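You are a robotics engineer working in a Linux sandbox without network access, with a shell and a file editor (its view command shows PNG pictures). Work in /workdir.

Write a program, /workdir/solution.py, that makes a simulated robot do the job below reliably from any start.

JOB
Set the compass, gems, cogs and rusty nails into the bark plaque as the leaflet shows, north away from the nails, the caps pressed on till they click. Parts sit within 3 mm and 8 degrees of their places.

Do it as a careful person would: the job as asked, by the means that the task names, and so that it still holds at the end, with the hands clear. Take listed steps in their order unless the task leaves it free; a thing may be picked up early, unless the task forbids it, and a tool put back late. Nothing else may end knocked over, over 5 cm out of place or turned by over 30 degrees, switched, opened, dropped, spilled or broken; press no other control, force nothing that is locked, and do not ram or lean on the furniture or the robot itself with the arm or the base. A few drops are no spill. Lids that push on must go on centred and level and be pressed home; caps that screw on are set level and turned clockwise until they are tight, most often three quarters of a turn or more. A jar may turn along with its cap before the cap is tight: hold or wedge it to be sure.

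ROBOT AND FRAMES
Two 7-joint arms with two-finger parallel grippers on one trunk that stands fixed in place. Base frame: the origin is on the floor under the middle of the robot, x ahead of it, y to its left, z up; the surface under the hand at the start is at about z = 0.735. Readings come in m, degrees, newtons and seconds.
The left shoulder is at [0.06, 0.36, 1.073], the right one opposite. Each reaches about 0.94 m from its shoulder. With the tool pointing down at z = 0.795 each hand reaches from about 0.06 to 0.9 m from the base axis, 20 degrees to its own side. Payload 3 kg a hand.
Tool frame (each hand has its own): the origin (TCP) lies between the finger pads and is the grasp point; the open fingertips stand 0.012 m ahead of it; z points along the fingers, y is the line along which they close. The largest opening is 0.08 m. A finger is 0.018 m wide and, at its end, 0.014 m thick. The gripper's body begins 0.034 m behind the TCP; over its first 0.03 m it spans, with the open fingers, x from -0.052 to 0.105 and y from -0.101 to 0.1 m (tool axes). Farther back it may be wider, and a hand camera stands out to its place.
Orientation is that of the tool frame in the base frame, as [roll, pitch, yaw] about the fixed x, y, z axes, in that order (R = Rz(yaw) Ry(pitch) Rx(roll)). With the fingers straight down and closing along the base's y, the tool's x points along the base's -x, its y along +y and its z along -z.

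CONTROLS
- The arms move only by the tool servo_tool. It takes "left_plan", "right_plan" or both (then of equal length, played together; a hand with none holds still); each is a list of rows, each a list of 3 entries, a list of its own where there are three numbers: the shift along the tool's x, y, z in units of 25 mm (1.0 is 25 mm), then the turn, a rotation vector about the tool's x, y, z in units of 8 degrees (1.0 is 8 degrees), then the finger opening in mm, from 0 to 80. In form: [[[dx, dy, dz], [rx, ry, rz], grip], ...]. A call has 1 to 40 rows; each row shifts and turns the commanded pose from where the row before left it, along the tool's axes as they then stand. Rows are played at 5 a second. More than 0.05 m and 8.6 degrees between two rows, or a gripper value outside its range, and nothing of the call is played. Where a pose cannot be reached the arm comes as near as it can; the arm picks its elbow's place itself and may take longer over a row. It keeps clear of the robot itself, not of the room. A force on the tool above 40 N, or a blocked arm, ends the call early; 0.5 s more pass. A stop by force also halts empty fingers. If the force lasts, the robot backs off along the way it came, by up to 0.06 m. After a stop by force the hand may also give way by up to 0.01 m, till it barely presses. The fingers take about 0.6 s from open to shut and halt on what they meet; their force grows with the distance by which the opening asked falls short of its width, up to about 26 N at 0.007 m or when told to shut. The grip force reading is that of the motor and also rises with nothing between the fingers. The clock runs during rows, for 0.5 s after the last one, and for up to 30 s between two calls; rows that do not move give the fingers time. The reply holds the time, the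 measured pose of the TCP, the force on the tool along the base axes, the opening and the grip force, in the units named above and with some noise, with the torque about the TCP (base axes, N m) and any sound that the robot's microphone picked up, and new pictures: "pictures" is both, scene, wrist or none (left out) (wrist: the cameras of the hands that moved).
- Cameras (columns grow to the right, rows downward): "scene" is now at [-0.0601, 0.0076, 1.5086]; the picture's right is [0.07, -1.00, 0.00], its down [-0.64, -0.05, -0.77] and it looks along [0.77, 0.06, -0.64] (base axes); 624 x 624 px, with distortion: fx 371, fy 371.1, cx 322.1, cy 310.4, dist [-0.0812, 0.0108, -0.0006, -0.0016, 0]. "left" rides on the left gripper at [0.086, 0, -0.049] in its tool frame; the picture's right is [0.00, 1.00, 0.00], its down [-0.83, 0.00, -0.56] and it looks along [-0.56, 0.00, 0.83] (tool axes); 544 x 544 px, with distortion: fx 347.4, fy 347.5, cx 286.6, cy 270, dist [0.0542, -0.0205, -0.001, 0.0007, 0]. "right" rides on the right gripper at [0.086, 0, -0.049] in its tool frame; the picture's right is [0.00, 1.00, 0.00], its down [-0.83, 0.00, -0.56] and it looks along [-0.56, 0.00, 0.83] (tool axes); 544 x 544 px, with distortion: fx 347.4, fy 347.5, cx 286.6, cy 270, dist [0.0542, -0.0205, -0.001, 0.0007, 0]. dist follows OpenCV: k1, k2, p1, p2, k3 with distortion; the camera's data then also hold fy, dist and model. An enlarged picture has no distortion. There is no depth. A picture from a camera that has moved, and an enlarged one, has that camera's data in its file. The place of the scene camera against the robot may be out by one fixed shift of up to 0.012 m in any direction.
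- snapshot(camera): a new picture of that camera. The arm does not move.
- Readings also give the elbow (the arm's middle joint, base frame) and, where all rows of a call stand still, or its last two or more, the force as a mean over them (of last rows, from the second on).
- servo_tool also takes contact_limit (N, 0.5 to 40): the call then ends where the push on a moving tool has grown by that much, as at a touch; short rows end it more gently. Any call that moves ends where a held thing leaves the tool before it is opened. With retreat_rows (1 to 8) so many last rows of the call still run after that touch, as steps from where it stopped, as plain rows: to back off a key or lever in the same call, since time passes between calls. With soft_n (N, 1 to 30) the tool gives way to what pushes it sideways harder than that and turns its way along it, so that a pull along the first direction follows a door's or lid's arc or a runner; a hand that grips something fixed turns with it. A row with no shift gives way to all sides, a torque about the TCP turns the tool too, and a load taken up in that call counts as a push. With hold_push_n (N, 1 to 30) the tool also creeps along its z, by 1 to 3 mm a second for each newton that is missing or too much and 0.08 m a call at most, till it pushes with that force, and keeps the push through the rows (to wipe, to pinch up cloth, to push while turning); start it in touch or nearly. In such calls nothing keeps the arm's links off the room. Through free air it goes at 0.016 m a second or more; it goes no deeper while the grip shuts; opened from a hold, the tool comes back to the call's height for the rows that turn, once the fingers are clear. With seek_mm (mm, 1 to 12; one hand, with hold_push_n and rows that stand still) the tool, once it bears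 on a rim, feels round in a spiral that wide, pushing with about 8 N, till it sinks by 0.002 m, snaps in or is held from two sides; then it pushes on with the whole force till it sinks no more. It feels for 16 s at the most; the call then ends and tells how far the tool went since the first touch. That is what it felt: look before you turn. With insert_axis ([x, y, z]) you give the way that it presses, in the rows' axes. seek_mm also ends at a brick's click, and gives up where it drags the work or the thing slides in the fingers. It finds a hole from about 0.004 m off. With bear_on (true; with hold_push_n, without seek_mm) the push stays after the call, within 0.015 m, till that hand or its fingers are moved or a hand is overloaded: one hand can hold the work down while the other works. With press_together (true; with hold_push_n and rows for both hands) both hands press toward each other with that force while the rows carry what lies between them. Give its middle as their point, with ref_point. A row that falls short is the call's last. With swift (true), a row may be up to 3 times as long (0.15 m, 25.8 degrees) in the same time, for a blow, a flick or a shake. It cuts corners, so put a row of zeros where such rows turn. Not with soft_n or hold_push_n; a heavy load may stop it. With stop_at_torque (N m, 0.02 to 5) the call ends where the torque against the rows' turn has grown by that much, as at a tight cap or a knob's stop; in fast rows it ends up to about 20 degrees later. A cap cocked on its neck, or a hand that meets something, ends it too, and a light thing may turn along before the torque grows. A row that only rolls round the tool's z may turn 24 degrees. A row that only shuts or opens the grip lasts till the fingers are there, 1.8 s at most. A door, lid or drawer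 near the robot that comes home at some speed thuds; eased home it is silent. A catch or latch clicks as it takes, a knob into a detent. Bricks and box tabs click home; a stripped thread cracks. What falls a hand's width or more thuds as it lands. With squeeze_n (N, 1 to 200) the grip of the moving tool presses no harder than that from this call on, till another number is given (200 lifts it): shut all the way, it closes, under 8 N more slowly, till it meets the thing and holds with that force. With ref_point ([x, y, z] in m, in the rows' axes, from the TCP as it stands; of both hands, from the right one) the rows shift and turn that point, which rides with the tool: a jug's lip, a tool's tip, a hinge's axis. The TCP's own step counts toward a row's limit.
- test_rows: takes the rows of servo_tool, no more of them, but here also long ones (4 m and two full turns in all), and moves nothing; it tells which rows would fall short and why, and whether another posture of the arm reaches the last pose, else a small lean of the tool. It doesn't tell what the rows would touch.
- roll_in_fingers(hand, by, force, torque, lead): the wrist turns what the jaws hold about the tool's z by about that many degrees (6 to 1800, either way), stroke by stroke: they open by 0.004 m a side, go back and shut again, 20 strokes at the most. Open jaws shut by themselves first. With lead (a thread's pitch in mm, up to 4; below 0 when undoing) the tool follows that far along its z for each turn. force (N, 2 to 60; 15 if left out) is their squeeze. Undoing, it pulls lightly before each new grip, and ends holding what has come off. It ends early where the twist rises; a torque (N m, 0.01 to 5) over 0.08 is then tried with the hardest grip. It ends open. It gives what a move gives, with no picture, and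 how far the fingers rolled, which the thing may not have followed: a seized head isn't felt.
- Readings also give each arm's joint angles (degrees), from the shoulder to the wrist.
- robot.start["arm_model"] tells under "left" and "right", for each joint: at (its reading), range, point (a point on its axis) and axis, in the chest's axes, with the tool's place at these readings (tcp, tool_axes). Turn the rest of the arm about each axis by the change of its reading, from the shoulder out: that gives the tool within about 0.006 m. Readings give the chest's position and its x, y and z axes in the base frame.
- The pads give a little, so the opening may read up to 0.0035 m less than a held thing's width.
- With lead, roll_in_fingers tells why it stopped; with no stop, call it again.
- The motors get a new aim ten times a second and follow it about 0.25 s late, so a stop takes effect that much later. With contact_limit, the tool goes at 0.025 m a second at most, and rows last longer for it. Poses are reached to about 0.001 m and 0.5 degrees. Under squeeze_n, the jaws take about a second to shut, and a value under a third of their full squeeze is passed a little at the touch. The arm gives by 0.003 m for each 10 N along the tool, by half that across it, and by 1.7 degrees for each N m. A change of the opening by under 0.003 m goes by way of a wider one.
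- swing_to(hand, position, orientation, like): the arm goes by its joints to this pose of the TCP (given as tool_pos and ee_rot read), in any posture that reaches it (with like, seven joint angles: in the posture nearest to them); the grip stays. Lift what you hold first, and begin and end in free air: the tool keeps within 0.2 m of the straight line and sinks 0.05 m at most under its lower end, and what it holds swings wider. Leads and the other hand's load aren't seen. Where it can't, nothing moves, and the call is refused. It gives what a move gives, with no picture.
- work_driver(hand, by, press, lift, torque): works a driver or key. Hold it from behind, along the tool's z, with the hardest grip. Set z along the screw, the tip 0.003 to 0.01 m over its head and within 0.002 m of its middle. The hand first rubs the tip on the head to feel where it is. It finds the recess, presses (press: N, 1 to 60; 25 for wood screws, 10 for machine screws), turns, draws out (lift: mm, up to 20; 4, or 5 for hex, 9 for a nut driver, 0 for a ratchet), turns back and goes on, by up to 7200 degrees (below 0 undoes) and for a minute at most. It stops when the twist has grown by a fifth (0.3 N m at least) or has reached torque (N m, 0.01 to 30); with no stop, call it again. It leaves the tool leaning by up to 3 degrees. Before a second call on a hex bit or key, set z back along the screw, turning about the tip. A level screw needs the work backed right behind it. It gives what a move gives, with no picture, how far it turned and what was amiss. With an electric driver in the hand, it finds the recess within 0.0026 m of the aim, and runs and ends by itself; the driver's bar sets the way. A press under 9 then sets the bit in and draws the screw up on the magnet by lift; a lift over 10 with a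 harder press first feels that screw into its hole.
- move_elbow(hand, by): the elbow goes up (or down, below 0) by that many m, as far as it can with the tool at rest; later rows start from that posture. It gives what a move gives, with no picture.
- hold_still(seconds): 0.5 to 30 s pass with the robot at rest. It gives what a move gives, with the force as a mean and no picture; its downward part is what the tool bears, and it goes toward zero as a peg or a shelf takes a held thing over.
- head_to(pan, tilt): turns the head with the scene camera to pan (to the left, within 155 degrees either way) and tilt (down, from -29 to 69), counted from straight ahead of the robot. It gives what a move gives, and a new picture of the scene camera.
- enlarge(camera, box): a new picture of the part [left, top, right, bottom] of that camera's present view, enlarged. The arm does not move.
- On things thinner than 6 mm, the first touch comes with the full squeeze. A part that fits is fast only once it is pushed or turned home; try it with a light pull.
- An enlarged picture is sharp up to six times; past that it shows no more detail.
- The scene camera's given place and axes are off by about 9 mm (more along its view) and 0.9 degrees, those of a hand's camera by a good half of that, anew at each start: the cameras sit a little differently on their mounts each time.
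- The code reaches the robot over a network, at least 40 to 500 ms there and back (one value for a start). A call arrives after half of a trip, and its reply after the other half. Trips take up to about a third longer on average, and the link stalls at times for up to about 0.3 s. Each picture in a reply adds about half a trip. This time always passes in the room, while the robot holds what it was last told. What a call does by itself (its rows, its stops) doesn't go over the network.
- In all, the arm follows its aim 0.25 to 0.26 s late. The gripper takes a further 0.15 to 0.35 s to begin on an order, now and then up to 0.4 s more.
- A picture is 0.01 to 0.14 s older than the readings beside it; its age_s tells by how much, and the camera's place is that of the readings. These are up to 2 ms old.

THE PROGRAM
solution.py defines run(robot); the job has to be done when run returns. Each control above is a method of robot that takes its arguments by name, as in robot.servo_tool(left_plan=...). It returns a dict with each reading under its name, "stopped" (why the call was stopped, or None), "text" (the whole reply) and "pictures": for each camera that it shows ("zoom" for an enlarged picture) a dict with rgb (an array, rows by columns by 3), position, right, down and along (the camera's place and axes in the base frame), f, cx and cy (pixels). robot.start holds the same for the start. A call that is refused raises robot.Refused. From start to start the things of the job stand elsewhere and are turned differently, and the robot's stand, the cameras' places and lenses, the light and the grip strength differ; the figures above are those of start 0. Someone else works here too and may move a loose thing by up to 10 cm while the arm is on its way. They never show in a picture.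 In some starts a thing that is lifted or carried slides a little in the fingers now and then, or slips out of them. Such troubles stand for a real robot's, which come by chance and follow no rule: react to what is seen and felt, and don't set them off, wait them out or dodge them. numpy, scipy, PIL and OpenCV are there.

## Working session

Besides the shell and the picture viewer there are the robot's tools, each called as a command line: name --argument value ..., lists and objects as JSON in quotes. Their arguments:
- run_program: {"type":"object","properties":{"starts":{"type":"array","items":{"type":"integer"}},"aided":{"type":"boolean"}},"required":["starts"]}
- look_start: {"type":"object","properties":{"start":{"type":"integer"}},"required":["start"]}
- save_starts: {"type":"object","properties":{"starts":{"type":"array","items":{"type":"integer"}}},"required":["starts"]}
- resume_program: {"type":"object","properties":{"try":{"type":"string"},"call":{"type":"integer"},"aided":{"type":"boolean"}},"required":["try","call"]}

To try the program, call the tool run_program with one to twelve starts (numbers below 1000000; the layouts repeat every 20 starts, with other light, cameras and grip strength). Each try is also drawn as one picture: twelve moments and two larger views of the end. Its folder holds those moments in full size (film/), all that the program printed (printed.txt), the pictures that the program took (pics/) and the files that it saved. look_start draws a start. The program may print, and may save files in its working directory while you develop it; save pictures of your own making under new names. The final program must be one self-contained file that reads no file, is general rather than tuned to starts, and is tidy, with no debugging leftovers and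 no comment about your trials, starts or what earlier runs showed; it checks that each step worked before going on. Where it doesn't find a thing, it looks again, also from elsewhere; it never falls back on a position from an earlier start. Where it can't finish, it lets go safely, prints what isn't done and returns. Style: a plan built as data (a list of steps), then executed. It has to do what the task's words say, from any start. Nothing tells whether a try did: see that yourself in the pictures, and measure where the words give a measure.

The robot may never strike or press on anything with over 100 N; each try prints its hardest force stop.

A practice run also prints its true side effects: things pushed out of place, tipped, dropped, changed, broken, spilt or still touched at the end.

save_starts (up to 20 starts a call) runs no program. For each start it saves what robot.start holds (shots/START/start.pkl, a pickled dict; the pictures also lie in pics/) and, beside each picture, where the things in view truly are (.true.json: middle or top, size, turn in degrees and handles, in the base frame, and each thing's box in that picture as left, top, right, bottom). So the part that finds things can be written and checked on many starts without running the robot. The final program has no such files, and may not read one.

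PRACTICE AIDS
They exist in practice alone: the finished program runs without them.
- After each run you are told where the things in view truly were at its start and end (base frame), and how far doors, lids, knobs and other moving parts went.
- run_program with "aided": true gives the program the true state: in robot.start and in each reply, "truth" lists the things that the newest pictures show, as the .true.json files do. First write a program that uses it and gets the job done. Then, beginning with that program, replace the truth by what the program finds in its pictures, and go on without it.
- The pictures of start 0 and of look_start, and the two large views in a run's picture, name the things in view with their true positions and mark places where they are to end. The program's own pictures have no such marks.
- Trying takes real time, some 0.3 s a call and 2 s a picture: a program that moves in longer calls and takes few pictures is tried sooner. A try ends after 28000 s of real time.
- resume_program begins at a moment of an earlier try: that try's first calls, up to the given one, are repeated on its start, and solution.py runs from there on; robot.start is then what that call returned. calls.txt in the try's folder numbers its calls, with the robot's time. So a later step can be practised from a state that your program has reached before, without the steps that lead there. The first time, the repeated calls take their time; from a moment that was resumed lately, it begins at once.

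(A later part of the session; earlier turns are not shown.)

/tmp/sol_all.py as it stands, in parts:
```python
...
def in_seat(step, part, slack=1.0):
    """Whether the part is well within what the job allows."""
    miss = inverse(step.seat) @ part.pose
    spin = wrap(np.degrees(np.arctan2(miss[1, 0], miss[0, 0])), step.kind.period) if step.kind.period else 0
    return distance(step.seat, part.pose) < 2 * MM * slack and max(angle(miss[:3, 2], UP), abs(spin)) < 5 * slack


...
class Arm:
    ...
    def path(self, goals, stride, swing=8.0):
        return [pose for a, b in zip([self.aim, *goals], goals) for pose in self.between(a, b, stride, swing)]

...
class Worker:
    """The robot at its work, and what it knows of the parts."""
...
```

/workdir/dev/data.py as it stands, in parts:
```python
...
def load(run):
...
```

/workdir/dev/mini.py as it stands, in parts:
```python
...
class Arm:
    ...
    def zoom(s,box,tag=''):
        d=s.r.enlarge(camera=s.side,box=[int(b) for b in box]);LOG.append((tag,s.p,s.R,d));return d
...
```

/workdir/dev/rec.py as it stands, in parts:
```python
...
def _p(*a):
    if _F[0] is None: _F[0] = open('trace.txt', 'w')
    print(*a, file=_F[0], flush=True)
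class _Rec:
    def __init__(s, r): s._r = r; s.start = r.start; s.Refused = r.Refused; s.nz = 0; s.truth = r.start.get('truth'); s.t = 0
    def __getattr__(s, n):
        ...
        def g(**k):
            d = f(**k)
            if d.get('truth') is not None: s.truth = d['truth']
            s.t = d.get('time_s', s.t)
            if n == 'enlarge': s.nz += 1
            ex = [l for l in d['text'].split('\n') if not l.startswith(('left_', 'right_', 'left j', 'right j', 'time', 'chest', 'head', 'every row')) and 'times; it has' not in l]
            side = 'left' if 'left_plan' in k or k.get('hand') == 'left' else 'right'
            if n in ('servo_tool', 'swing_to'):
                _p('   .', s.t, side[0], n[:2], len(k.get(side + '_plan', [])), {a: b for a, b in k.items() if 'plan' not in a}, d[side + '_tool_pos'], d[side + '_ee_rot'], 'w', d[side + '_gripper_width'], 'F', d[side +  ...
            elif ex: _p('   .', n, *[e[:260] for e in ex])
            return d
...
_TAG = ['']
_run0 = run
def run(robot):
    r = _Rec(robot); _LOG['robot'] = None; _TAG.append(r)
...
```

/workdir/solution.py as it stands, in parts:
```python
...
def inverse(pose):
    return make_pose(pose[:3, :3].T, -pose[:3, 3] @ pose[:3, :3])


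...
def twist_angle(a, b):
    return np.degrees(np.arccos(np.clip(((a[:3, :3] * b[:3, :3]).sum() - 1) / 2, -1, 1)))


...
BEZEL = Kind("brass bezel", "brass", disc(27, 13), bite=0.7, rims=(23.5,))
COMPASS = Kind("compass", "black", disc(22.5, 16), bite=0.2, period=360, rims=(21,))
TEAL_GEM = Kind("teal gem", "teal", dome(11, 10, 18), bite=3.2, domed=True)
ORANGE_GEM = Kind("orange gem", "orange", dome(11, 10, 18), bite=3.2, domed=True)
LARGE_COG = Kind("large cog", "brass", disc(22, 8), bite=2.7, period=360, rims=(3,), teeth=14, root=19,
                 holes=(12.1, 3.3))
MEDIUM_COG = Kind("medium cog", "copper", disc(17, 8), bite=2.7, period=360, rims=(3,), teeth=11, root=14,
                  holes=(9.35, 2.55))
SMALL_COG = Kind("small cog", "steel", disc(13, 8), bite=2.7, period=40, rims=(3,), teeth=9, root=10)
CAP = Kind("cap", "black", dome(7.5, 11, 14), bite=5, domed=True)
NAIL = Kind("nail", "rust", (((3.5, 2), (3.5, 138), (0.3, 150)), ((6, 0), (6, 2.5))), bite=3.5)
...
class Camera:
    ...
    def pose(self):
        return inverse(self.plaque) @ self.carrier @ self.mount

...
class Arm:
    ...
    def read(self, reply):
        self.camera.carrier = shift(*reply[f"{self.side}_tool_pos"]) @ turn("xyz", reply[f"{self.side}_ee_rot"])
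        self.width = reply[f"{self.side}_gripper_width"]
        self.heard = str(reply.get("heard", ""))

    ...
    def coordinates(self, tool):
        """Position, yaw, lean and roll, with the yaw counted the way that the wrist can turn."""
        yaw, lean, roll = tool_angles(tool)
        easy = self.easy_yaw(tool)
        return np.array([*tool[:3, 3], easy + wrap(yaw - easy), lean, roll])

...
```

```bash
cd /workdir && python3 - <<'E'
s=open('dev/rec.py').read()
hooks='''
_NAMES={'bezel':BEZEL,'compass':COMPASS,'teal':TEAL_GEM,'orange':ORANGE_GEM,'large brass':LARGE_COG,'copper':MEDIUM_COG,'small steel':SMALL_COG,'dome cap':CAP,'nail':NAIL}
_TP=[None]
def _kind_of(n):
    for k,v in _NAMES.items():
        if k in n: return v
def _desc(p):
    if p is None: return 'None'
    r=_TAG[1]; s=f"{p.kind.name} {p.middle*1000} T{p.tilt:.0f} yaw{np.degrees(np.arctan2(p.pose[1,0],p.pose[0,0])) if p.kind is not NAIL else np.degrees(np.arctan2(p.pose[1,2],p.pose[0,2])):.0f} s{p.score:.2f}"
    for t in r.truth or []:
        if t['name']=='bark plaque': _TP[0]=np.array([*t['centre'][:2],0.775])
    if _TP[0] is not None:
        c=[(np.linalg.norm(np.array(t['centre'])-_TP[0]-p.middle),i,t) for i,t in enumerate(r.truth or []) if 'centre' in t and _kind_of(t['name']) is p.kind]
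        if c:
            t=min(c)[2]; s+=f" | err {(p.middle-np.array(t['centre'])+_TP[0])*1000} T{t.get('tilt')} yaw{t.get('yaw',t.get('turn'))}"
    return s
def _hook(cls,name,before=None,after=None):
    f=getattr(cls,name) if isinstance(cls,type) else cls[name]
    def g(*a,**k):
        t0=_time.process_time()
        if before: _p(f'> {name}',before(*a,**k))
        try: r=f(*a,**k)
        except Setback as e: _p(f'! {name}',e); raise
        if after: _p(f'< {name}',after(r,*a,**k),f'[{_time.process_time()-t0:.1f}s z{_TAG[1].nz-1}]')
        return r
    if isinstance(cls,type): setattr(cls,name,g)
    else: cls[name]=g
def _gd(g): return f"{g.arm.side} {g.arm.coordinates(g.tool)*[1000,1000,1000,1,1,1]} style {tuple(map(float,g.style))} open {g.opening*1000:.0f}"
_hook(Worker,'attempt',lambda s,st,h:f'======== {st.name} #{h} t={_TAG[1].t} call={_TAG[1].n}')
_hook(Worker,'choose',None,lambda r,*a:(_gd(r[0])+f' direct={r[1]}') if r else 'NONE')
_hook(Worker,'put_down',lambda s:'')
_hook(Worker,'let_go',lambda s:'')
_hook(Worker,'review',lambda s:'=========')
_hook(Worker,'insert',lambda s,st,t:str(s.arm.coordinates(t)*[1000,1000,1000,1,1,1]),lambda r,s,st,t:str(s.arm.coordinates(s.arm.at)*[1000,1000,1000,1,1,1]))
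_hook(globals(),'survey',None,lambda r,*a:''.join('\\n      '+_desc(p) for p in r))
_hook(globals(),'held_fit',None,lambda r,k,pose,tool,v:_desc(r)+f' moved {(inverse(tool)@r.pose-inverse(tool)@pose)[:3,3]*1000} {twist_angle(r.pose,pose):.1f}deg')
_hook(globals(),'seated_fit',None,lambda r,st,v:_desc(r)+f' off {(r.pose-st.seat)[:3,3]*1000} ok={in_seat(st,r)}')
_ins0=Worker.inspect
_id0=identify
def _ins(self,guess,seat):
    global identify
    def idf(*a,**k):
        t0=_time.process_time();r=_id0(*a,**k);_p('  id',_desc(r),f'[{_time.process_time()-t0:.1f}s z{_TAG[1].nz-1}]');return r
    identify=idf
    try: return _ins0(self,guess,seat)
    finally: identify=_id0
Worker.inspect=_ins
'''
s=s.replace("_run0 = run\n",hooks+"_run0 = run\n").replace("s.nz = 0;","s.nz = 0; s.n = 0;").replace("            d = f(**k)\n","            s.n += 1\n            d = f(**k)\n")
open('dev/rec.py','w').write(s)
E
cat > mk.sh <<'E'
#!/bin/bash
cd /workdir; if [ "$1" = final ]; then cat src/[0-9]_*.py > solution.py; else cat src/[0-9]_*.py dev/rec.py > solution.py; fi; python3 -c "import solution" && wc -l solution.py
E
chmod +x mk.sh; ./mk.sh; python3 -c "
import json;print(json.load(open('shots/5/pics/000_scene.true.json')) if 0 else '')"; ls shots/5/pics; head -c 900 shots/5/pics/*scene*.true.json
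```

```text
1669 solution.py

000_left.json
000_left.png
000_left.true.json
000_right.json
000_right.png
000_right.true.json
000_scene.json
000_scene.png
000_scene.true.json
{"time_s": 0.0, "things": [{"name": "brass bezel", "centre": [0.584, -0.306, 0.759], "size": [0.054, 0.054, 0.013], "yaw": -25.0, "tilt": 0, "foot_top_z": [0.753, 0.766], "box": [402, 271, 419, 286]}, {"name": "large compass", "centre": [0.683, -0.171, 0.761], "size": [0.045, 0.045, 0.016], "yaw": 19.0, "tilt": 0, "foot_top_z": [0.753, 0.769], "box": [360, 252, 374, 263]}, {"name": "teal resin gem", "centre": [0.481, -0.077, 0.762], "size": [0.022, 0.022, 0.018], "yaw": 95.0, "tilt": 0, "foot_top_z": [0.753, 0.771], "box": [339, 300, 347, 308]}, {"name": "orange resin gem", "centre": [0.755, -0.17, 0.762], "size": [0.022, 0.022, 0.018], "yaw": 169.0, "tilt": 0, "foot_top_z": [0.753, 0.771], "box": [361, 240, 368, 247]}, {"name": "large brass cog", "centre": [0.48, -0.157, 0.757], "size": [0.043, 0.041, 0.008], "yaw": 78.0, "tilt": 0, "foot_top_z": [0.753, 0.761], "box": [362, 299, 377, 3
```

run_program --starts '[5]' --aided true

```text
start 5: the program ran to its end; ended at 716 s after 411 calls; force stops 0; side effects: none; picture: runs/011_start5/film.png
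truly, at the start (base frame, m): brass bezel middle [0.584, -0.306, 0.759], turned -25.0 degrees; large compass middle [0.683, -0.171, 0.761], turned 19.0 degrees; teal resin gem middle [0.481, -0.077, 0.762], turned 95.0 degrees; orange resin gem middle [0.755, -0.17, 0.762], turned 169.0 degrees; large brass cog middle [0.48, -0.157, 0.757], turned 78.0 degrees; medium copper cog middle [0.687, -0.082, 0.757], turned -92.0 degrees; small steel cog middle [0.507, -0.274, 0.757], turned -33.0 degrees; long rusty nail middle [0.602, 0.225, 0.768], turned -90.0 degrees; long rusty nail middle [0.65, 0.225, 0.768], turned -90.0 degrees; long rusty nail middle [0.698, 0.225, 0.768], turned -90.0 degrees; black dome cap middle [0.511, 0.237, 0.76], turned 107.0 degrees; black dome cap middle [0.534, 0.349, 0.76], turned -44.0 degrees; black dome cap middle [0.439, 0.175, 0.742], turned 43.0 degrees; folded blue t-shirt middle [0.664, -0.524, 0.764], turned -89.0 degrees; folded blue t-shirt middle [0.681, -0.519, 0.744], turned -91.0 degrees; bark plaque middle [0.622, 0.025, 0.772], turned -90.0 degrees
truly, at the end (base frame, m): brass bezel middle [0.695, 0.013, 0.776], turned -41.0 degrees; large compass middle [0.695, 0.014, 0.784], turned -85.0 degrees; teal resin gem middle [0.68, 0.062, 0.779], turned 95.0 degrees; orange resin gem middle [0.65, -0.016, 0.779], turned 167.0 degrees; large brass cog middle [0.63, 0.053, 0.779], turned -90.0 degrees; medium copper cog middle [0.621, 0.013, 0.779], turned -90.0 degrees; small steel cog middle [0.605, -0.013, 0.779], turned -10.0 degrees; long rusty nail middle [0.551, 0.023, 0.775], turned -90.0 degrees; long rusty nail middle [0.572, 0.028, 0.775], turned 90.0 degrees; long rusty nail middle [0.53, 0.028, 0.775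], turned 90.0 degrees; black dome cap middle [0.621, 0.014, 0.79], turned 84.0 degrees; black dome cap middle [0.63, 0.053, 0.79], turned -48.0 degrees; black dome cap middle [0.605, -0.013, 0.79], turned 33.0 degrees; blue work t-shirt middle [0.629, 0.552, 0.785], its own corners (two of the hem, then the upper outer ends) [[0.586, 0.453, 0.741], [0.604, 0.485, 0.74], [0.669, 0.455, 0.769], [0.654, 0.455, 0.743]], the middle of its top edge [0.65, 0.61, 0.818], 12% lying open; washing basket middle [0.635, 0.555, 0.777], turned -180.0 degrees; folded blue t-shirt middle [0.664, -0.524, 0.764], turned -89.0 degrees
The plaque is complete.
```

View /workdir/runs/011_start5/film.png

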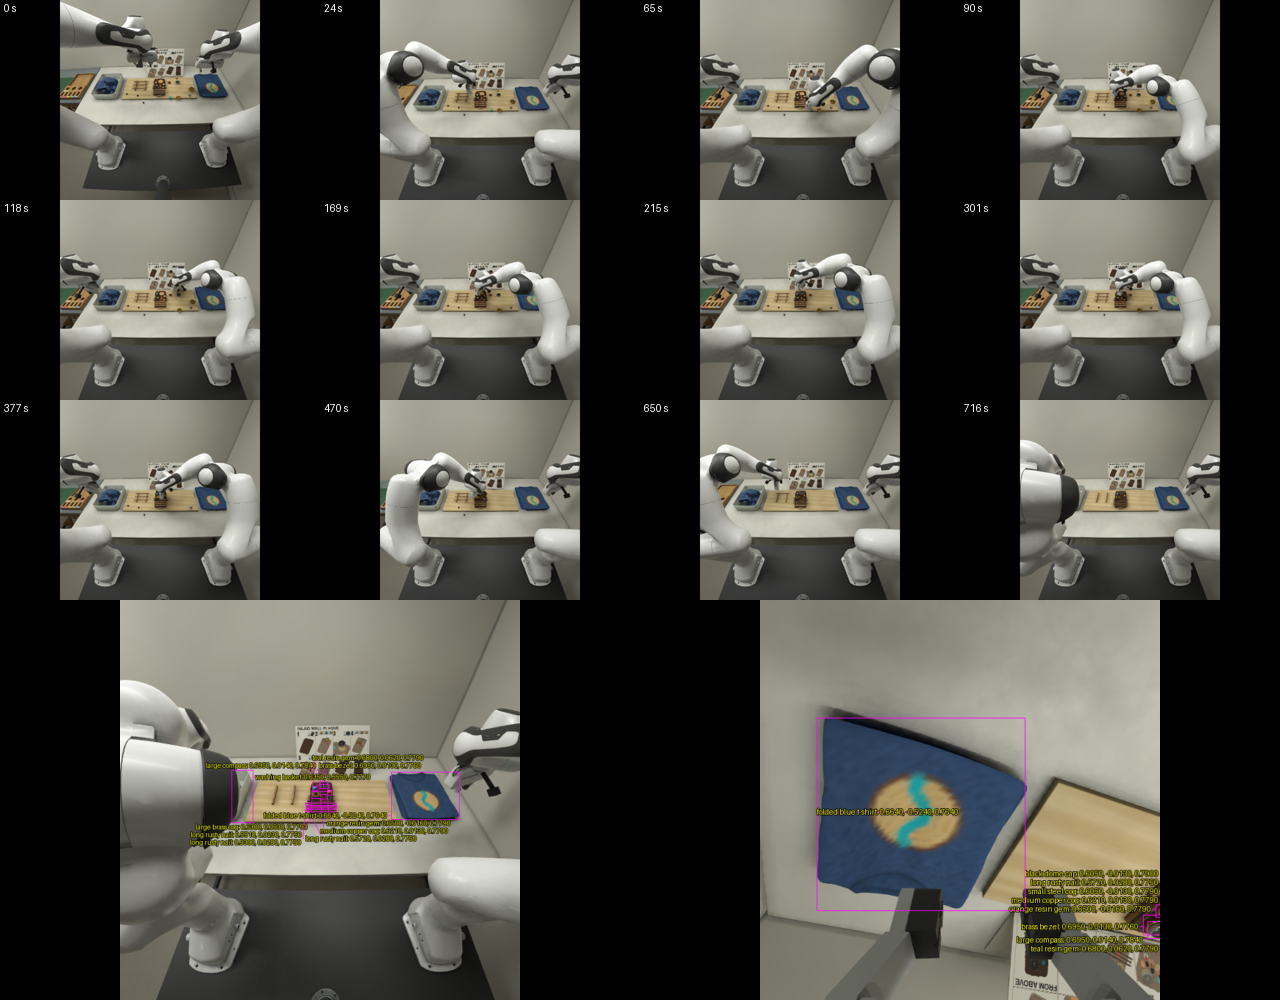

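```bash
cd /workdir; grep -v '^   \.' runs/011_start5/trace.txt | cut -c1-220
```

```text
< survey 
      nail [-20.  200.2  -7. ] T0 yaw-90 s0.86 | err [0.  0.2 0. ] T0 yaw-90.0
      nail [ 27.8 200.3  -7. ] T0 yaw-90 s0.84 | err [-0.2  0.3  0. ] T0 yaw-90.0
      nail [ 76.  200.4  -7. ] T0 yaw-89 s0.83 | err [-0.   0.4  0. ] T0 yaw-90.0
      brass bezel [ -38.5 -332.   -15.7] T1 yaw5 s0.85 | err [-0.5 -1.   0.3] T0 yaw-25.0
      compass [  61.1 -196.7  -14.2] T1 yaw22 s0.72 | err [ 0.1 -0.7 -0.2] T0 yaw19.0
      large cog [-142.4 -182.8  -18. ] T0 yaw78 s0.79 | err [-0.4 -0.8  0. ] T0 yaw78.0
      medium cog [  65.  -107.5  -18.1] T1 yaw-92 s0.77 | err [-0.  -0.5 -0.1] T0 yaw-92.0
      small cog [-115.  -300.3  -18. ] T0 yaw7 s0.75 | err [ 0.  -1.3  0. ] T0 yaw-33.0
      teal gem [-141.7 -102.5  -13.1] T0 yaw1 s0.83 | err [-0.7 -0.5 -0.1] T0 yaw95.0
      orange gem [ 133.4 -195.9  -13. ] T0 yaw1 s0.82 | err [ 0.4 -0.9 -0. ] T0 yaw169.0
      cap [-88.5 324.7 -15.7] T0 yaw-3 s0.85 | err [-0.5  0.7 -0.7] T0 yaw-44.0
      cap [-111.3  212.5  -15.6] T0 yaw2 s0.83 | err [-0.3  0.5 -0.6] T0 yaw107.0
      cap [-183.9  150.   -33.6] T0 yaw1 s0.77 | err [-0.9 -0.  -0.6] T0 yaw43.0 [4.8s z12]
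> attempt ======== teal gem into its pocket #0 t=51.7 call=25
  id teal gem [-141.4 -102.   -13.1] T0 yaw1 s0.88 | err [-0.4  0.  -0.1] T0 yaw95.0 [0.1s z13]
  id teal gem [-141.1 -102.   -12.6] T0 yaw1 s0.85 | err [-0.1  0.   0.4] T0 yaw95.0 [0.8s z14]
< choose right [-141.1 -102.    -2.6   72.5    0.     0. ] style (0.0, 1.2, 0.0) open 30 direct=True [0.4s z14]
< held_fit teal gem [-142.  -102.5   31.8] T1 yaw0 s0.69 | err [-0.  -0.5  0.8] T0 yaw95.0 moved [0.2 0.2 0.2] 0.1deg [0.1s z16]
> insert [58.3 37.3 14.  71.9 -0.4  0.4]
< held_fit teal gem [58.  37.9 31.1] T0 yaw0 s0.68 | err [-0.  -0.1  1.1] T0 yaw95.0 moved [ 0.1  0.1 -0.1] 0.1deg [0.1s z17]
< insert [58.3 38.3 14.4 71.8 -0.2  0.2] [0.1s z17]
< seated_fit teal gem [58.5 38.8  4.1] T0 yaw-90 s0.68 | err [0.5 1.8 0.1] T0 yaw95.0 off [0.5 1.8 0.1] ok=True [0.1s z18]
> attempt ======== orange gem into its pocket #0 t=95.8 call=50
  id orange gem [ 132.8 -195.4  -13.1] T0 yaw0 s0.79 | err [-0.2  0.6 -0.1] T0 yaw169.0 [0.1s z19]
  id orange gem [ 132.8 -195.3  -13.1] T0 yaw-1 s0.84 | err [-0.2  0.7 -0.1] T0 yaw169.0 [0.8s z20]
< choose right [ 132.8 -195.3   -4.3   35.3    0.     0. ] style (0.0, 0.0, 0.0) open 30 direct=True [0.6s z20]
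< held_fit orange gem [ 133.1 -194.1   31.3] T0 yaw2 s0.82 | err [0.1 0.9 0.3] T0 yaw169.0 moved [-0.2  0.1 -0.3] 0.0deg [0.1s z22]
> insert [ 27.7 -41.4  12.6  35.9  -0.1   0.2]
< held_fit orange gem [ 27.6 -40.1  28.8] T0 yaw0 s0.67 | err [-0.4  0.9 -0.2] T1 yaw168.0 moved [ 0. -0. -0.] 0.1deg [0.1s z23]
< insert [ 27.4 -40.9  12.7  35.7   0.3  -0. ] [0.1s z23]
< seated_fit orange gem [ 27.9 -40.2   4. ] T0 yaw-91 s0.69 | err [0.9 0.8 0. ] T0 yaw168.0 off [-0.1  0.8  0.1] ok=True [0.1s z24]
> attempt ======== bezel into its pocket #0 t=137.0 call=75
  id brass bezel [ -38.  -330.7  -16.5] T0 yaw-2 s0.84 | err [ 0.   1.3 -0.5] T0 yaw-25.0 [0.1s z25]
< choose right [ -38.  -330.7   -4.    52.1    0.     0. ] style (0.0, 1.2, 0.0) open 62 direct=True [0.3s z25]
< held_fit brass bezel [ -37.5 -329.1   26.5] T0 yaw-1 s0.75 | err [ 0.5  1.9 -1.5] T0 yaw-25.0 moved [ 0.2  0.2 -0.1] 0.5deg [0.1s z27]
> insert [ 71.8 -12.8  14.2  53.9  -0.1   0.3]
< held_fit brass bezel [69.2 -9.9 28.5] T0 yaw0 s0.77 | err [ 0.2  1.1 -1.5] T0 yaw-24.0 moved [ 0.1  0.  -0.1] 0.0deg [0.1s z28]
< insert [ 72.7 -11.9  13.   54.    0.1   0.2] [0.1s z28]
< seated_fit brass bezel [ 72.2 -12.4   1.1] T0 yaw-90 s0.75 | err [0.2 0.6 0.1] T0 yaw-24.0 off [ 0.2 -0.4 -0.2] ok=True [0.1s z29]
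> attempt ======== compass into the bezel #0 t=172.8 call=97
  id compass [  61.3 -195.2  -14.7] T1 yaw19 s0.88 | err [ 0.3  1.8 -0.7] T0 yaw19.0 [0.1s z30]
< choose right [  61.3 -195.2   -2.9   91.1    0.     0. ] style (0.0, 0.0, 0.0) open 53 direct=True [0.2s z30]
< held_fit compass [  61.2 -194.7   30.5] T0 yaw-31 s0.77 | err [-0.8  1.3 -0.5] T0 yaw19.0 moved [-0.3  0.1 -0.2] 47.8deg [0.1s z32]
> insert [ 71.3 -12.6  21.1  29.7  -0.1   0.2]
< held_fit compass [ 72.9 -11.3  35.4] T0 yaw-31 s0.74 | err [ 0.9  0.7 -0.6] T0 yaw-40.0 moved [-0.  -0.   0.1] 59.4deg [0.1s z33]
< insert [ 71.2 -11.3  21.2 -29.9  -0.1   0.1] [0.1s z33]
< seated_fit compass [ 71.4 -11.3   8.8] T1 yaw-100 s0.77 | err [ 0.4  0.7 -0.2] T0 yaw-99.0 off [-0.6  0.7 -0. ] ok=False [0.1s z34]
< seated_fit compass [ 70.9 -11.1   9.2] T1 yaw-100 s0.70 | err [-0.1  0.9  0.2] T0 yaw-99.0 off [-1.1  0.9  0.4] ok=False [0.1s z35]
< seated_fit compass [ 70.9 -11.    9.1] T1 yaw-101 s0.72 | err [-0.1  1.   0.1] T0 yaw-99.0 off [-1.1  1.   0.3] ok=False [0.1s z36]
> attempt ======== compass into the bezel #1 t=219.2 call=125
  id compass [ 69.8 -10.4   7.5] T0 yaw-100 s0.82 | err [-1.2  1.6 -1.5] T0 yaw-99.0 [0.1s z37]
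< choose right [ 69.8 -10.4  20.5  80.    0.    0. ] style (0.0, 1.2, 0.0) open 53 direct=True [0.2s z37]
< held_fit compass [69.8 -9.4 53.2] T0 yaw-107 s0.75 | err [-1.2  1.6 -0.8] T0 yaw-99.0 moved [-0.6  0.2 -0.8] 7.6deg [0.1s z39]
> insert [ 72.2 -12.4  21.3  97.4  -0.3  -0.1]
< held_fit compass [ 72.  -12.3  37. ] T0 yaw-89 s0.80 | err [-1.   1.7 -0. ] T0 yaw-83.0 moved [-0.1  0.  -0. ] 1.0deg [0.1s z40]
< insert [ 70.7 -14.   21.   96.9  -0.   -0.2] [0.1s z40]
< seated_fit compass [ 70.4 -14.6   9.2] T1 yaw-83 s0.03 | err [-0.6 -1.6  0.2] T0 yaw-95.0 off [-1.6 -2.6  0.4] ok=False [0.1s z41]
< seated_fit compass [ 70.5 -13.7   9.1] T1 yaw-96 s0.38 | err [-0.5 -0.7  0.1] T0 yaw-95.0 off [-1.5 -1.7  0.3] ok=False [0.1s z42]
< seated_fit compass [ 70.5 -13.8   9.1] T1 yaw-96 s0.51 | err [-0.5 -0.8  0.1] T0 yaw-95.0 off [-1.5 -1.8  0.3] ok=False [0.1s z43]
> attempt ======== compass into the bezel #2 t=270.2 call=155
  id compass [ 71.5 -14.4   8.2] T0 yaw-95 s0.77 | err [ 0.5 -1.4 -0.8] T0 yaw-95.0 [0.1s z44]
< choose right [ 71.5 -14.4  21.2  66.8   0.    0. ] style (0.0, 1.2, 0.0) open 52 direct=True [0.2s z44]
< held_fit compass [ 72.2 -12.4  54.2] T0 yaw-104 s0.77 | err [-0.8  1.6 -0.8] T0 yaw-95.0 moved [-2.1  0.2 -0.2] 6.7deg [0.2s z46]
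> insert [ 71.8 -14.1  21.1  78.8  -0.6  -0.1]
< held_fit compass [ 71.4 -11.7  36.3] T0 yaw-87 s0.79 | err [-0.6  1.3 -0.7] T0 yaw-82.0 moved [ 0.  -0.  -0.1] 3.7deg [0.1s z47]
< insert [ 73.  -13.5  20.8  74.8  -0.9   0.1] [0.1s z47]
< seated_fit compass [ 72.6 -13.    9. ] T1 yaw-90 s0.69 | err [-0.4  0.  -0. ] T0 yaw-85.0 off [ 0.6 -1.   0.2] ok=True [0.1s z48]
> attempt ======== large cog onto its pin #0 t=304.7 call=177
  id large cog [-142.  -181.3  -18. ] T0 yaw78 s0.91 | err [ 0.   0.7 -0. ] T0 yaw78.0 [0.2s z49]
< choose right [-142.  -181.3   -8.7  131.9    0.     0. ] style (0.0, 0.0, 0.0) open 52 direct=True [0.3s z49]
< held_fit large cog [-143.2 -181.4   26. ] T1 yaw78 s0.90 | err [-0.2 -0.4 -0. ] T0 yaw78.0 moved [-0.3  0.1  0.4] 0.4deg [0.1s z51]
> insert [  8.   27.8  14.6 -35.9   0.1   0.3]
< held_fit large cog [ 8.4 27.9 39.7] T1 yaw-90 s0.89 | err [ 0.4 -0.1  0.7] T1 yaw-90.0 moved [ 0.1  0.  -0.1] 0.4deg [0.1s z52]
< insert [  8.3  26.1  14.6 -36.1   0.9   0.2] [0.2s z52]
< seated_fit large cog [ 8.4 26.4  4.2] T0 yaw-90 s0.92 | err [ 0.4 -1.6  0.2] T0 yaw-90.0 off [ 0.4 -1.6  0.2] ok=True [0.1s z53]
> attempt ======== medium cog onto its pin #0 t=351.8 call=201
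  id medium cog [  65.2 -107.6  -18.5] T0 yaw-92 s0.94 | err [ 0.2 -1.6 -0.5] T0 yaw-92.0 [0.2s z54]
< choose right [  65.2 -107.6   -9.2   87.9    0.     0. ] style (0.0, 0.0, 0.0) open 42 direct=True [0.4s z54]
< held_fit medium cog [  64.9 -108.5   28.3] T0 yaw-92 s0.89 | err [-0.1 -1.5  0.3] T0 yaw-92.0 moved [0.  0.1 0.2] 0.5deg [0.1s z56]
> insert [ -0.9 -11.   12.4  89.9   0.1  -0.2]
< held_fit medium cog [  0.2 -12.2  40.6] T0 yaw-90 s0.89 | err [ 0.2 -1.2 -0.4] T0 yaw-90.0 moved [-0.1 -0.   0.1] 0.2deg [0.1s z57]
< insert [ -0.7 -11.9  12.4  90.1  -0.1  -0.2] [0.2s z57]
< seated_fit medium cog [ -1.6 -12.6   4. ] T0 yaw-90 s0.34 | err [-0.6 -1.6  0. ] T0 yaw-90.0 off [-0.6 -1.1  0. ] ok=True [0.1s z58]
< seated_fit medium cog [ -1.6 -12.7   4.3] T0 yaw-90 s0.62 | err [-0.6 -1.7  0.3] T0 yaw-90.0 off [-0.6 -1.2  0.3] ok=True [0.2s z59]
> attempt ======== small cog onto its pin #0 t=397.4 call=228
  id small cog [-115.3 -299.3  -17.9] T0 yaw7 s0.90 | err [-1.3 -1.3  0.1] T0 yaw-33.0 [0.1s z60]
< choose right [-115.3 -299.3   -8.6   24.6    0.     0. ] style (0.0, 0.0, 0.0) open 34 direct=True [0.2s z60]
< held_fit small cog [-114.9 -299.3   27.5] T0 yaw6 s0.87 | err [-1.9 -1.3  0.5] T0 yaw-34.0 moved [0.  0.1 0.1] 0.3deg [0.1s z62]
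> insert [-16.6 -38.2  13.   47.9  -0.1  -0. ]
< held_fit small cog [-17.2 -37.7  39.5] T0 yaw30 s0.88 | err [-1.2 -1.7  0.5] T0 yaw-10.0 moved [ 0.1 -0.  -0. ] 0.2deg [0.1s z63]
< insert [-16.4 -37.9  13.4  47.7  -0.   -0. ] [0.1s z63]
< seated_fit small cog [-16.7 -38.4   4.3] T1 yaw-90 s0.87 | err [ 0.3 -0.4  0.3] T0 yaw-10.0 off [0.3 0.1 0.3] ok=True [0.1s z64]
> attempt ======== cap onto the pin of the large cog #0 t=433.2 call=250
  id cap [-88.7 323.8 -15.6] T0 yaw1 s0.85 | err [-0.7 -0.2 -0.6] T0 yaw-44.0 [0.1s z65]
  id cap [-88.5 323.6 -15.8] T0 yaw1 s0.68 | err [-0.5 -0.4 -0.8] T0 yaw-44.0 [0.5s z66]
< choose left [-88.5 323.6  -8.2  54.7   0.    0. ] style (0.0, 0.0, 0.0) open 23 direct=True [0.3s z66]
< held_fit cap [-89.2 323.9  29.3] T0 yaw4 s0.69 | err [-0.2 -0.1  0.3] T0 yaw-45.0 moved [0.1 0.4 0.1] 0.2deg [0.1s z68]
> insert [ 8.3 27.9 21.8 53.9  0.2 -0.2]
< held_fit cap [ 8.7 27.8 41.2] T0 yaw-0 s0.68 | err [ 0.7 -0.2  0.2] T0 yaw-48.0 moved [ 0.1 -0.  -0. ] 0.2deg [0.1s z69]
< insert [ 8.6 28.8 23.6 54.2  0.4 -0.4] [0.1s z69]
> attempt ======== cap onto the pin of the medium cog #0 t=482.1 call=276
  id cap [-111.7  212.   -15.6] T0 yaw-0 s0.86 | err [-0.7 -0.  -0.6] T0 yaw107.0 [0.1s z70]
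  id cap [-111.4  211.9  -15.5] T0 yaw1 s0.59 | err [-0.4 -0.1 -0.5] T0 yaw107.0 [0.5s z71]
< choose left [-111.4  211.9   -7.9  -52.9    0.     0. ] style (0.0, 0.0, 0.0) open 23 direct=True [0.1s z71]
< held_fit cap [-110.5  211.4   30.1] T0 yaw5 s0.56 | err [ 0.5 -0.6  0.1] T1 yaw107.0 moved [-0.4  0.4 -0.4] 0.2deg [0.1s z73]
> insert [ -1.5 -11.2  21.6 -71.7  -0.1   0.1]
< held_fit cap [ -2.3 -11.8  44.6] T6 yaw-18 s0.67 | err [ 0.7 -0.8 -0.4] T1 yaw84.0 moved [-0.1 -0.  -0.1] 6.6deg [0.2s z74]
< insert [ -0.3 -13.2  23.6 -71.6   6.6   0. ] [0.2s z74]
> attempt ======== cap onto the pin of the small cog #0 t=524.4 call=301
  id cap [-182.7  149.3  -33.6] T0 yaw0 s0.85 | err [ 0.3 -0.7 -0.6] T0 yaw43.0 [0.1s z75]
  id cap [-182.9  149.1  -33.5] T0 yaw-1 s0.66 | err [ 0.1 -0.9 -0.5] T0 yaw43.0 [0.6s z76]
< choose left [-182.9  149.1  -25.9  -73.4    0.     0. ] style (0.0, 0.0, 0.0) open 23 direct=True [0.1s z76]
< held_fit cap [-183.9  148.8   11.8] T0 yaw-8 s0.62 | err [ 0.1 -1.2 -0.2] T0 yaw43.0 moved [-0.1  0.4 -0.2] 0.2deg [0.1s z78]
> insert [-17.4 -38.4  21.7 -89.9   0.1   0.1]
< held_fit cap [-16.2 -38.2  41.8] T0 yaw-18 s0.65 | err [ 0.8 -1.2 -0.2] T0 yaw33.0 moved [ 0.   0.1 -0.1] 0.2deg [0.1s z79]
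< insert [-16.9 -38.9  23.4 -89.7   0.1   0. ] [0.1s z79]
> attempt ======== nail into the middle groove #0 t=568.0 call=326
  id nail [-20.7 199.5  -6.9] T0 yaw-90 s0.90 | err [-0.7 -0.5  0.1] T0 yaw-90.0 [0.3s z80]
< choose left [-20.7 199.5   1.6 -90.1   0.    0. ] style (-90.0, 0.0, 0.0) open 14 direct=True [0.1s z80]
< held_fit nail [-19.4 198.9  37.9] T0 yaw-91 s0.71 | err [-0.4 -0.1 -0.1] T1 yaw-91.0 moved [-0.4  0.3 -0.1] 1.0deg [0.1s z82]
> insert [-71.3  -2.5  13.3 -89.5  -0.5  -0. ]
< held_fit nail [-72.6  -4.6  29.5] T0 yaw-90 s0.74 | err [ 0.4 -0.6 -0.5] T2 yaw-90.0 moved [ 0.   0.2 -0. ] 0.3deg [0.1s z83]
< insert [-72.7  -2.7  13.4 -89.8  -0.5  -0.3] [0.1s z83]
< seated_fit nail [-70.3  -1.3   0.1] T0 yaw-90 s0.66 | err [0.7 0.7 0.1] T30 yaw-90.0 off [0.7 1.7 0.1] ok=True [0.1s z84]
> attempt ======== nail into the north groove #0 t=601.0 call=348
  id nail [ 27.5 199.8  -6.9] T0 yaw-90 s0.90 | err [-0.5 -0.2  0.1] T0 yaw-90.0 [0.3s z85]
< choose left [ 27.5 199.8   1.6  89.9   0.1   0. ] style (90.0, 0.0, 0.0) open 14 direct=True [1.6s z85]
< held_fit nail [ 26.7 199.5  38.3] T0 yaw-90 s0.65 | err [-1.3 -0.5  0.3] T1 yaw-90.0 moved [0.1 0.6 0.1] 0.2deg [0.1s z87]
> insert [-50.6   2.6  18.  -89.8   0.    0. ]
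< held_fit nail [-49.8   1.8  32.8] T0 yaw90 s0.64 | err [ 1.2 -0.2 -0.2] T0 yaw90.0 moved [ 0.1 -0.  -0. ] 0.1deg [0.0s z88]
< insert [-49.3   2.4  18.2 -89.8   0.   -0.1] [0.1s z88]
< seated_fit nail [-49.9   4.1   0. ] T0 yaw90 s0.65 | err [0.1 1.1 0. ] T0 yaw90.0 off [0.1 1.1 0. ] ok=True [0.1s z89]
> attempt ======== nail into the south groove #0 t=643.3 call=370
  id nail [ 75.7 200.2  -7. ] T0 yaw-90 s0.90 | err [-0.3  0.2  0. ] T0 yaw-90.0 [0.4s z90]
< choose left [ 75.7 200.2   1.5  90.   -0.1  -0. ] style (90.0, 0.0, 0.0) open 14 direct=True [1.2s z90]
< held_fit nail [ 75.7 199.2  37.4] T0 yaw-90 s0.67 | err [-0.3  0.2  0.4] T0 yaw-90.0 moved [0.1 0.6 0.1] 0.4deg [0.1s z92]
> insert [-92.6   3.1  18.2 -89.8  -0.3  -0. ]
< held_fit nail [-90.1   3.5  33.5] T0 yaw90 s0.62 | err [ 0.9 -0.5  0.5] T0 yaw90.0 moved [ 0.1 -0.1 -0. ] 0.1deg [0.1s z93]
< insert [-93.4   2.5  17.8 -89.4  -0.2   0. ] [0.1s z93]
< seated_fit nail [-91.7   3.9   0. ] T1 yaw90 s0.59 | err [0.3 0.9 0. ] T0 yaw90.0 off [0.3 0.9 0. ] ok=True [0.1s z94]
> review =========
< seated_fit teal gem [59.2 37.2  3.9] T0 yaw-91 s0.75 | err [ 1.2  0.2 -0.1] T0 yaw95.0 off [ 1.2  0.2 -0. ] ok=True [0.1s z95]
< seated_fit orange gem [ 28.7 -41.4   3.9] T0 yaw-90 s0.73 | err [ 0.7 -0.4 -0.1] T0 yaw167.0 off [ 0.7 -0.4 -0. ] ok=True [0.0s z95]
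< seated_fit brass bezel [ 73.  -12.1   1.3] T2 yaw-91 s0.00 | err [ 0.  -0.1  0.3] T0 yaw-41.0 off [ 1.  -0.1 -0. ] ok=True [0.0s z95]
< seated_fit brass bezel [ 73.7 -11.3   1.4] T3 yaw-87 s0.01 | err [0.7 0.7 0.4] T0 yaw-41.0 off [1.7 0.7 0.1] ok=True [0.1s z96]
< seated_fit brass bezel [ 73.3 -11.3   1.6] T2 yaw-90 s0.01 | err [0.3 0.7 0.6] T0 yaw-41.0 off [1.3 0.7 0.3] ok=True [0.1s z97]
< seated_fit brass bezel [ 72.9 -11.9   1.3] T1 yaw-84 s0.01 | err [-0.1  0.1  0.3] T0 yaw-41.0 off [ 0.9  0.1 -0. ] ok=True [0.1s z98]
< seated_fit compass [ 73.1 -11.7   8.8] T2 yaw-85 s0.77 | err [ 0.1 -0.7 -0.2] T0 yaw-85.0 off [ 1.1  0.3 -0. ] ok=True [0.0s z98]
< seated_fit large cog [ 7.9 27.2  4.1] T1 yaw-90 s0.66 | err [-0.1 -0.8  0.1] T0 yaw-90.0 off [-0.1 -0.8  0.1] ok=True [0.1s z98]
< seated_fit medium cog [ -0.8 -12.2   4.1] T1 yaw-123 s0.47 | err [ 0.2 -0.2  0.1] T0 yaw-90.0 off [ 0.2 -0.7  0.1] ok=False [0.1s z98]
< seated_fit medium cog [ -0.5 -12.4   4.3] T0 yaw-90 s0.57 | err [ 0.5 -0.4  0.3] T0 yaw-90.0 off [ 0.5 -0.9  0.3] ok=True [0.1s z99]
< seated_fit small cog [-17.2 -38.1   4. ] T1 yaw-89 s0.57 | err [-0.2 -0.1  0. ] T0 yaw-10.0 off [-0.2  0.4  0. ] ok=True [0.1s z99]
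< seated_fit cap [ 8.6 27.9 14.4] T0 yaw-91 s0.76 | err [ 0.6 -0.1 -0.6] T0 yaw-48.0 off [ 0.6 -0.1 -0. ] ok=True [0.0s z99]
< seated_fit cap [ -0.5 -11.8  14.3] T0 yaw-91 s0.69 | err [ 0.5 -0.8 -0.7] T0 yaw84.0 off [ 0.5 -0.3 -0.1] ok=True [0.0s z99]
< seated_fit cap [-16.4 -38.7  14.4] T0 yaw-89 s0.90 | err [ 0.6 -0.7 -0.6] T0 yaw33.0 off [ 0.6 -0.2  0. ] ok=True [0.0s z99]
< seated_fit nail [-70.5  -2.8   0. ] T1 yaw-89 s0.62 | err [ 0.5 -0.8  0. ] T30 yaw-90.0 off [0.5 0.2 0. ] ok=True [0.0s z99]
< seated_fit nail [-50.6   0.3  -0. ] T0 yaw89 s0.57 | err [-0.6 -2.7 -0. ] T0 yaw90.0 off [-0.6 -2.7 -0. ] ok=False [0.0s z99]
< seated_fit nail [-50.    2.5   0.1] T0 yaw90 s0.70 | err [ 0.  -0.5  0.1] T0 yaw90.0 off [ 0.  -0.5  0.1] ok=True [0.0s z100]
< seated_fit nail [-91.9   2.5  -0. ] T1 yaw89 s0.61 | err [ 0.1 -0.5 -0. ] T0 yaw90.0 off [ 0.1 -0.5 -0. ] ok=True [0.0s z100]
> let_go 
END t 715.7 cpu 31.505263161 zooms 101
```

```bash
cd /workdir && awk '/large cog onto its pin/,/medium cog onto/' runs/011_start5/trace.txt | cut -c1-260; awk '/cap onto the pin of the large/,/pin of the medium/' runs/011_start5/trace.txt | tail -12| cut -c1-260; tail -22 runs/011_start5/trace.txt | grep '^   \.' | cut -c1-200
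```

```text
> attempt ======== large cog onto its pin #0 t=304.7 call=177
   . 308.5 r se 9 {} [0.4739, -0.1615, 0.8379] [180.0, 0.0, -99.8] w 0.0797 F [0.3, -0.9, 0.4] q [1, 13, 23, 145, -12, 24, -46]
  id large cog [-142.  -181.3  -18. ] T0 yaw78 s0.91 | err [ 0.   0.7 -0. ] T0 yaw78.0 [0.2s z49]
< choose right [-142.  -181.3   -8.7  131.9    0.     0. ] style (0.0, 0.0, 0.0) open 52 direct=True [0.3s z49]
   . 312.9 r se 11 {} [0.48, -0.1551, 0.811] [-179.8, 0.1, -48.1] w 0.0518 F [-0.3, -0.5, 0.0] q [-5, 20, 27, 142, -24, 22, -89]
   . 315.8 r se 7 {'contact_limit': 5} [0.48, -0.1562, 0.7851] [179.9, -0.3, -48.1] w 0.0518 F [0.8, 0.0, -0.1] q [-2, 24, 23, 141, -29, 19, -85]
   . 318.3 r se 8 {'contact_limit': 5} [0.4802, -0.1562, 0.7677] [179.9, -0.7, -48.1] w 0.0518 F [-0.2, 0.0, -0.1] q [1, 26, 19, 140, -32, 17, -82]
   . 320.5 r se 2 {} [0.4801, -0.1561, 0.7676] [179.9, -0.7, -48.1] w 0.0417 F [-0.2, 0.6, 0.5] q [1, 26, 19, 140, -32, 17, -82]
   . 322.8 r se 7 {'contact_limit': 10} [0.48, -0.1562, 0.7871] [179.9, -0.7, -48.1] w 0.0417 F [-0.4, 0.1, -1.2] q [-1, 23, 22, 141, -30, 19, -84]
   . 324.4 r se 4 {} [0.4789, -0.156, 0.8115] [179.9, -0.7, -48.1] w 0.0417 F [-0.6, 0.0, -1.6] q [-4, 19, 26, 142, -25, 22, -88]
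< held_fit large cog [-143.2 -181.4   26. ] T1 yaw78 s0.90 | err [-0.2 -0.4 -0. ] T0 yaw78.0 moved [-0.3  0.1  0.4] 0.4deg [0.1s z51]
   . 331.5 r se 26 {} [0.6304, 0.053, 0.8252] [179.8, 0.3, 144.4] w 0.0417 F [0.7, -0.5, -0.8] q [38, 45, -3, 89, 3, 46, 70]
> insert [  8.   27.8  14.6 -35.9   0.1   0.3]
< held_fit large cog [ 8.4 27.9 39.7] T1 yaw-90 s0.89 | err [ 0.4 -0.1  0.7] T1 yaw-90.0 moved [ 0.1  0.  -0.1] 0.4deg [0.1s z52]
   . 334.0 r se 5 {'contact_limit': 4} [0.6307, 0.0531, 0.813] [-180.0, -0.1, 143.9] w 0.0417 F [0.2, 0.3, -0.2] q [38, 46, -3, 88, 3, 46, 70]
   . 335.6 r se 4 {'contact_limit': 4} [0.6303, 0.0529, 0.8068] [179.9, -0.8, 143.9] w 0.0417 F [-1.0, -0.7, -0.9] q [38, 47, -2, 88, 4, 45, 70]
   . 337.1 r se 11 {'contact_limit': 4} [0.6305, 0.0524, 0.8043] [179.9, -0.8, 143.9] w 0.0417 F [0.5, 0.0, -0.5] q [38, 47, -2, 88, 4, 45, 70] stopped in row 3 (right hand): the force on the tool changed by as much as was asked; the commanded pose now lies on
   . 345.0 r se 6 {'hold_push_n': 5, 'seek_mm': 3.5, 'insert_axis': [-0.013962168701081034, -0.0017451803840306923, 0.9999010011949128]} [0.6302, 0.0514, 0.7895] [179.7, -0.9, 144.0] w 0.0417 F [-0.6, -0.3, 0.9] q [38, 49, -2, 88, 4, 43, 69] the right tool wen
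   . 346.5 r se 3 {'contact_limit': 4.0} [0.6302, 0.0515, 0.7895] [179.8, -0.9, 144.0] w 0.0417 F [0.2, 0.5, 2.1] q [38, 49, -2, 88, 4, 44, 69]
< insert [  8.3  26.1  14.6 -36.1   0.9   0.2] [0.2s z52]
   . 348.0 r se 2 {} [0.6304, 0.0515, 0.7882] [179.8, -0.9, 144.0] w 0.0487 F [-0.7, 0.5, 1.4] q [38, 49, -2, 88, 4, 43, 69]
   . 350.1 r se 6 {'contact_limit': 8} [0.6302, 0.0511, 0.8032] [179.8, -0.9, 144.0] w 0.0487 F [-0.9, -0.8, -0.1] q [38, 47, -2, 88, 4, 44, 69]
   . 351.8 r se 4 {} [0.6301, 0.051, 0.837] [179.8, -0.9, 144.0] w 0.0487 F [0.4, 0.2, 0.0] q [38, 44, -2, 89, 4, 47, 70]
< seated_fit large cog [ 8.4 26.4  4.2] T0 yaw-90 s0.92 | err [ 0.4 -1.6  0.2] T0 yaw-90.0 off [ 0.4 -1.6  0.2] ok=True [0.1s z53]
> attempt ======== medium cog onto its pin #0 t=351.8 call=201
   . 467.5 l se 13 {} [0.631, 0.053, 0.8241] [179.8, -0.1, -126.3] w 0.014 F [0.3, 0.9, -0.1] q [25, 37, 4, 104, -4, 39, 84]
> insert [ 8.3 27.9 21.8 53.9  0.2 -0.2]
< held_fit cap [ 8.7 27.8 41.2] T0 yaw-0 s0.68 | err [ 0.7 -0.2  0.2] T0 yaw-48.0 moved [ 0.1 -0.  -0. ] 0.2deg [0.1s z69]
   . 469.9 l se 5 {'contact_limit': 4} [0.6312, 0.0531, 0.8117] [179.8, -0.1, -126.3] w 0.014 F [-0.1, -0.6, -0.9] q [25, 38, 4, 104, -4, 38, 84]
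   . 471.6 l se 4 {'contact_limit': 4} [0.6302, 0.0533, 0.8072] [-179.9, -0.5, -126.3] w 0.014 F [-0.2, -1.2, 0.2] q [24, 38, 4, 104, -3, 38, 84]
   . 473.6 l se 7 {'contact_limit': 4} [0.6305, 0.0541, 0.7991] [-179.6, -0.4, -126.0] w 0.014 F [0.1, -1.0, 0.2] q [24, 39, 4, 104, -3, 36, 84] stopped in row 6 (left hand): the force on the tool changed by as much as was asked; the commanded pose now lies on
< insert [ 8.6 28.8 23.6 54.2  0.4 -0.4] [0.1s z69]
   . 476.1 l se 8 {'contact_limit': 16} [0.6308, 0.0536, 0.7982] [-179.6, -0.3, -126.0] w 0.014 F [-4.9, 3.1, 12.7] q [25, 40, 4, 104, -3, 36, 84] heard: snap
   . 478.3 l se 2 {} [0.6308, 0.0536, 0.7981] [-179.7, -0.3, -126.0] w 0.0209 F [-0.3, -1.0, -0.3] q [25, 40, 4, 104, -3, 36, 84]
   . 480.4 l se 6 {'contact_limit': 8} [0.6299, 0.0535, 0.8081] [-179.7, -0.3, -126.0] w 0.0209 F [0.0, 0.3, -0.1] q [25, 38, 4, 105, -3, 37, 84]
   . 482.1 l se 4 {} [0.6295, 0.0536, 0.843] [-179.7, -0.3, -126.0] w 0.0209 F [0.6, -0.6, 0.6] q [25, 34, 4, 105, -3, 40, 84]
> attempt ======== cap onto the pin of the medium cog #0 t=482.1 call=276
   . 698.5 l se 12 {} [0.6882, 0.0227, 0.8532] [-180.0, 0.0, 79.7] w 0.0801 F [0.6, 0.2, 0.3] q [-1, 52, 38, 85, -36, 56, -53]
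   . 703.2 l se 13 {} [0.7026, 0.0192, 0.8525] [-179.9, -0.1, -0.1] w 0.0801 F [0.5, -0.3, 0.8] q [-6, 60, 49, 79, -47, 63, -130]
   . 706.1 l se 4 {} [0.6302, 0.0205, 0.8553] [-179.9, -0.2, 0.0] w 0.0801 F [0.8, 0.6, 0.0] q [-12, 51, 51, 98, -47, 55, -122]
   . 708.9 l se 3 {} [0.6035, 0.0352, 0.8833] [-179.9, -0.1, 0.0] w 0.0801 F [0.1, 0.7, -0.1] q [-18, 45, 56, 106, -46, 55, -122]
   . 710.6 l se 1 {} [0.6036, 0.0352, 0.8833] [-179.9, -0.1, 0.0] w 0.0801 F [-0.6, 0.3, 0.1] q [-18, 45, 56, 106, -46, 55, -122]
   . 715.7 l se 21 {} [0.4216, 0.4988, 1.0323] [-179.7, -0.1, 160.1] w 0.0801 F [0.1, -0.5, 0.6] q [-70, -37, 47, 149, 30, 62, -65]
```

```bash
cd /workdir && cat mont.py; cat > dev/z.py <<'E'
import sys,glob,os,cv2,numpy as np
run=glob.glob(f'/workdir/runs/{sys.argv[1]}')[0];size=int(sys.argv[2])
fs=sorted(glob.glob(f'{run}/pics/*zoom.png'),key=lambda f:int(os.path.basename(f).split('_')[0]))
ims=[]
for i in sys.argv[3:]:
    im=cv2.resize(cv2.imread(fs[int(i)]),(size,size),interpolation=cv2.INTER_AREA);cv2.putText(im,i,(3,16),0,.55,(0,255,255),1);ims.append(im)
c=max(1,min(len(ims),1400//size))
while len(ims)%c: ims.append(ims[0]*0)
cv2.imwrite('/workdir/z.png',np.vstack([np.hstack(ims[i:i+c]) for i in range(0,len(ims),c)]))
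E
python3 dev/z.py 011_start5 340 30 31 32 33 34 41 48 95
```

```text
import sys,cv2,numpy as np
def mont(files,cols,size,out):
    ims=[]
    for f in files:
        im=cv2.imread(f) if isinstance(f,str) else f
        s=size/max(im.shape[:2])
        im=cv2.resize(im,None,fx=s,fy=s,interpolation=cv2.INTER_AREA if s<1 else cv2.INTER_CUBIC)
        c=np.zeros((size,size,3),np.uint8); c[:im.shape[0],:im.shape[1]]=im[:size,:size]
        if isinstance(f,str): cv2.putText(c,f.split('/')[-1][:-4],(3,12),0,0.4,(0,255,255),1)
        ims.append(c)
    while len(ims)%cols: ims.append(np.zeros((size,size,3),np.uint8))
    cv2.imwrite(out,np.vstack([np.hstack(ims[i:i+cols]) for i in range(0,len(ims),cols)]))
if __name__=='__main__':
    mont(sys.argv[4:],int(sys.argv[2]),int(sys.argv[3]),sys.argv[1])
```

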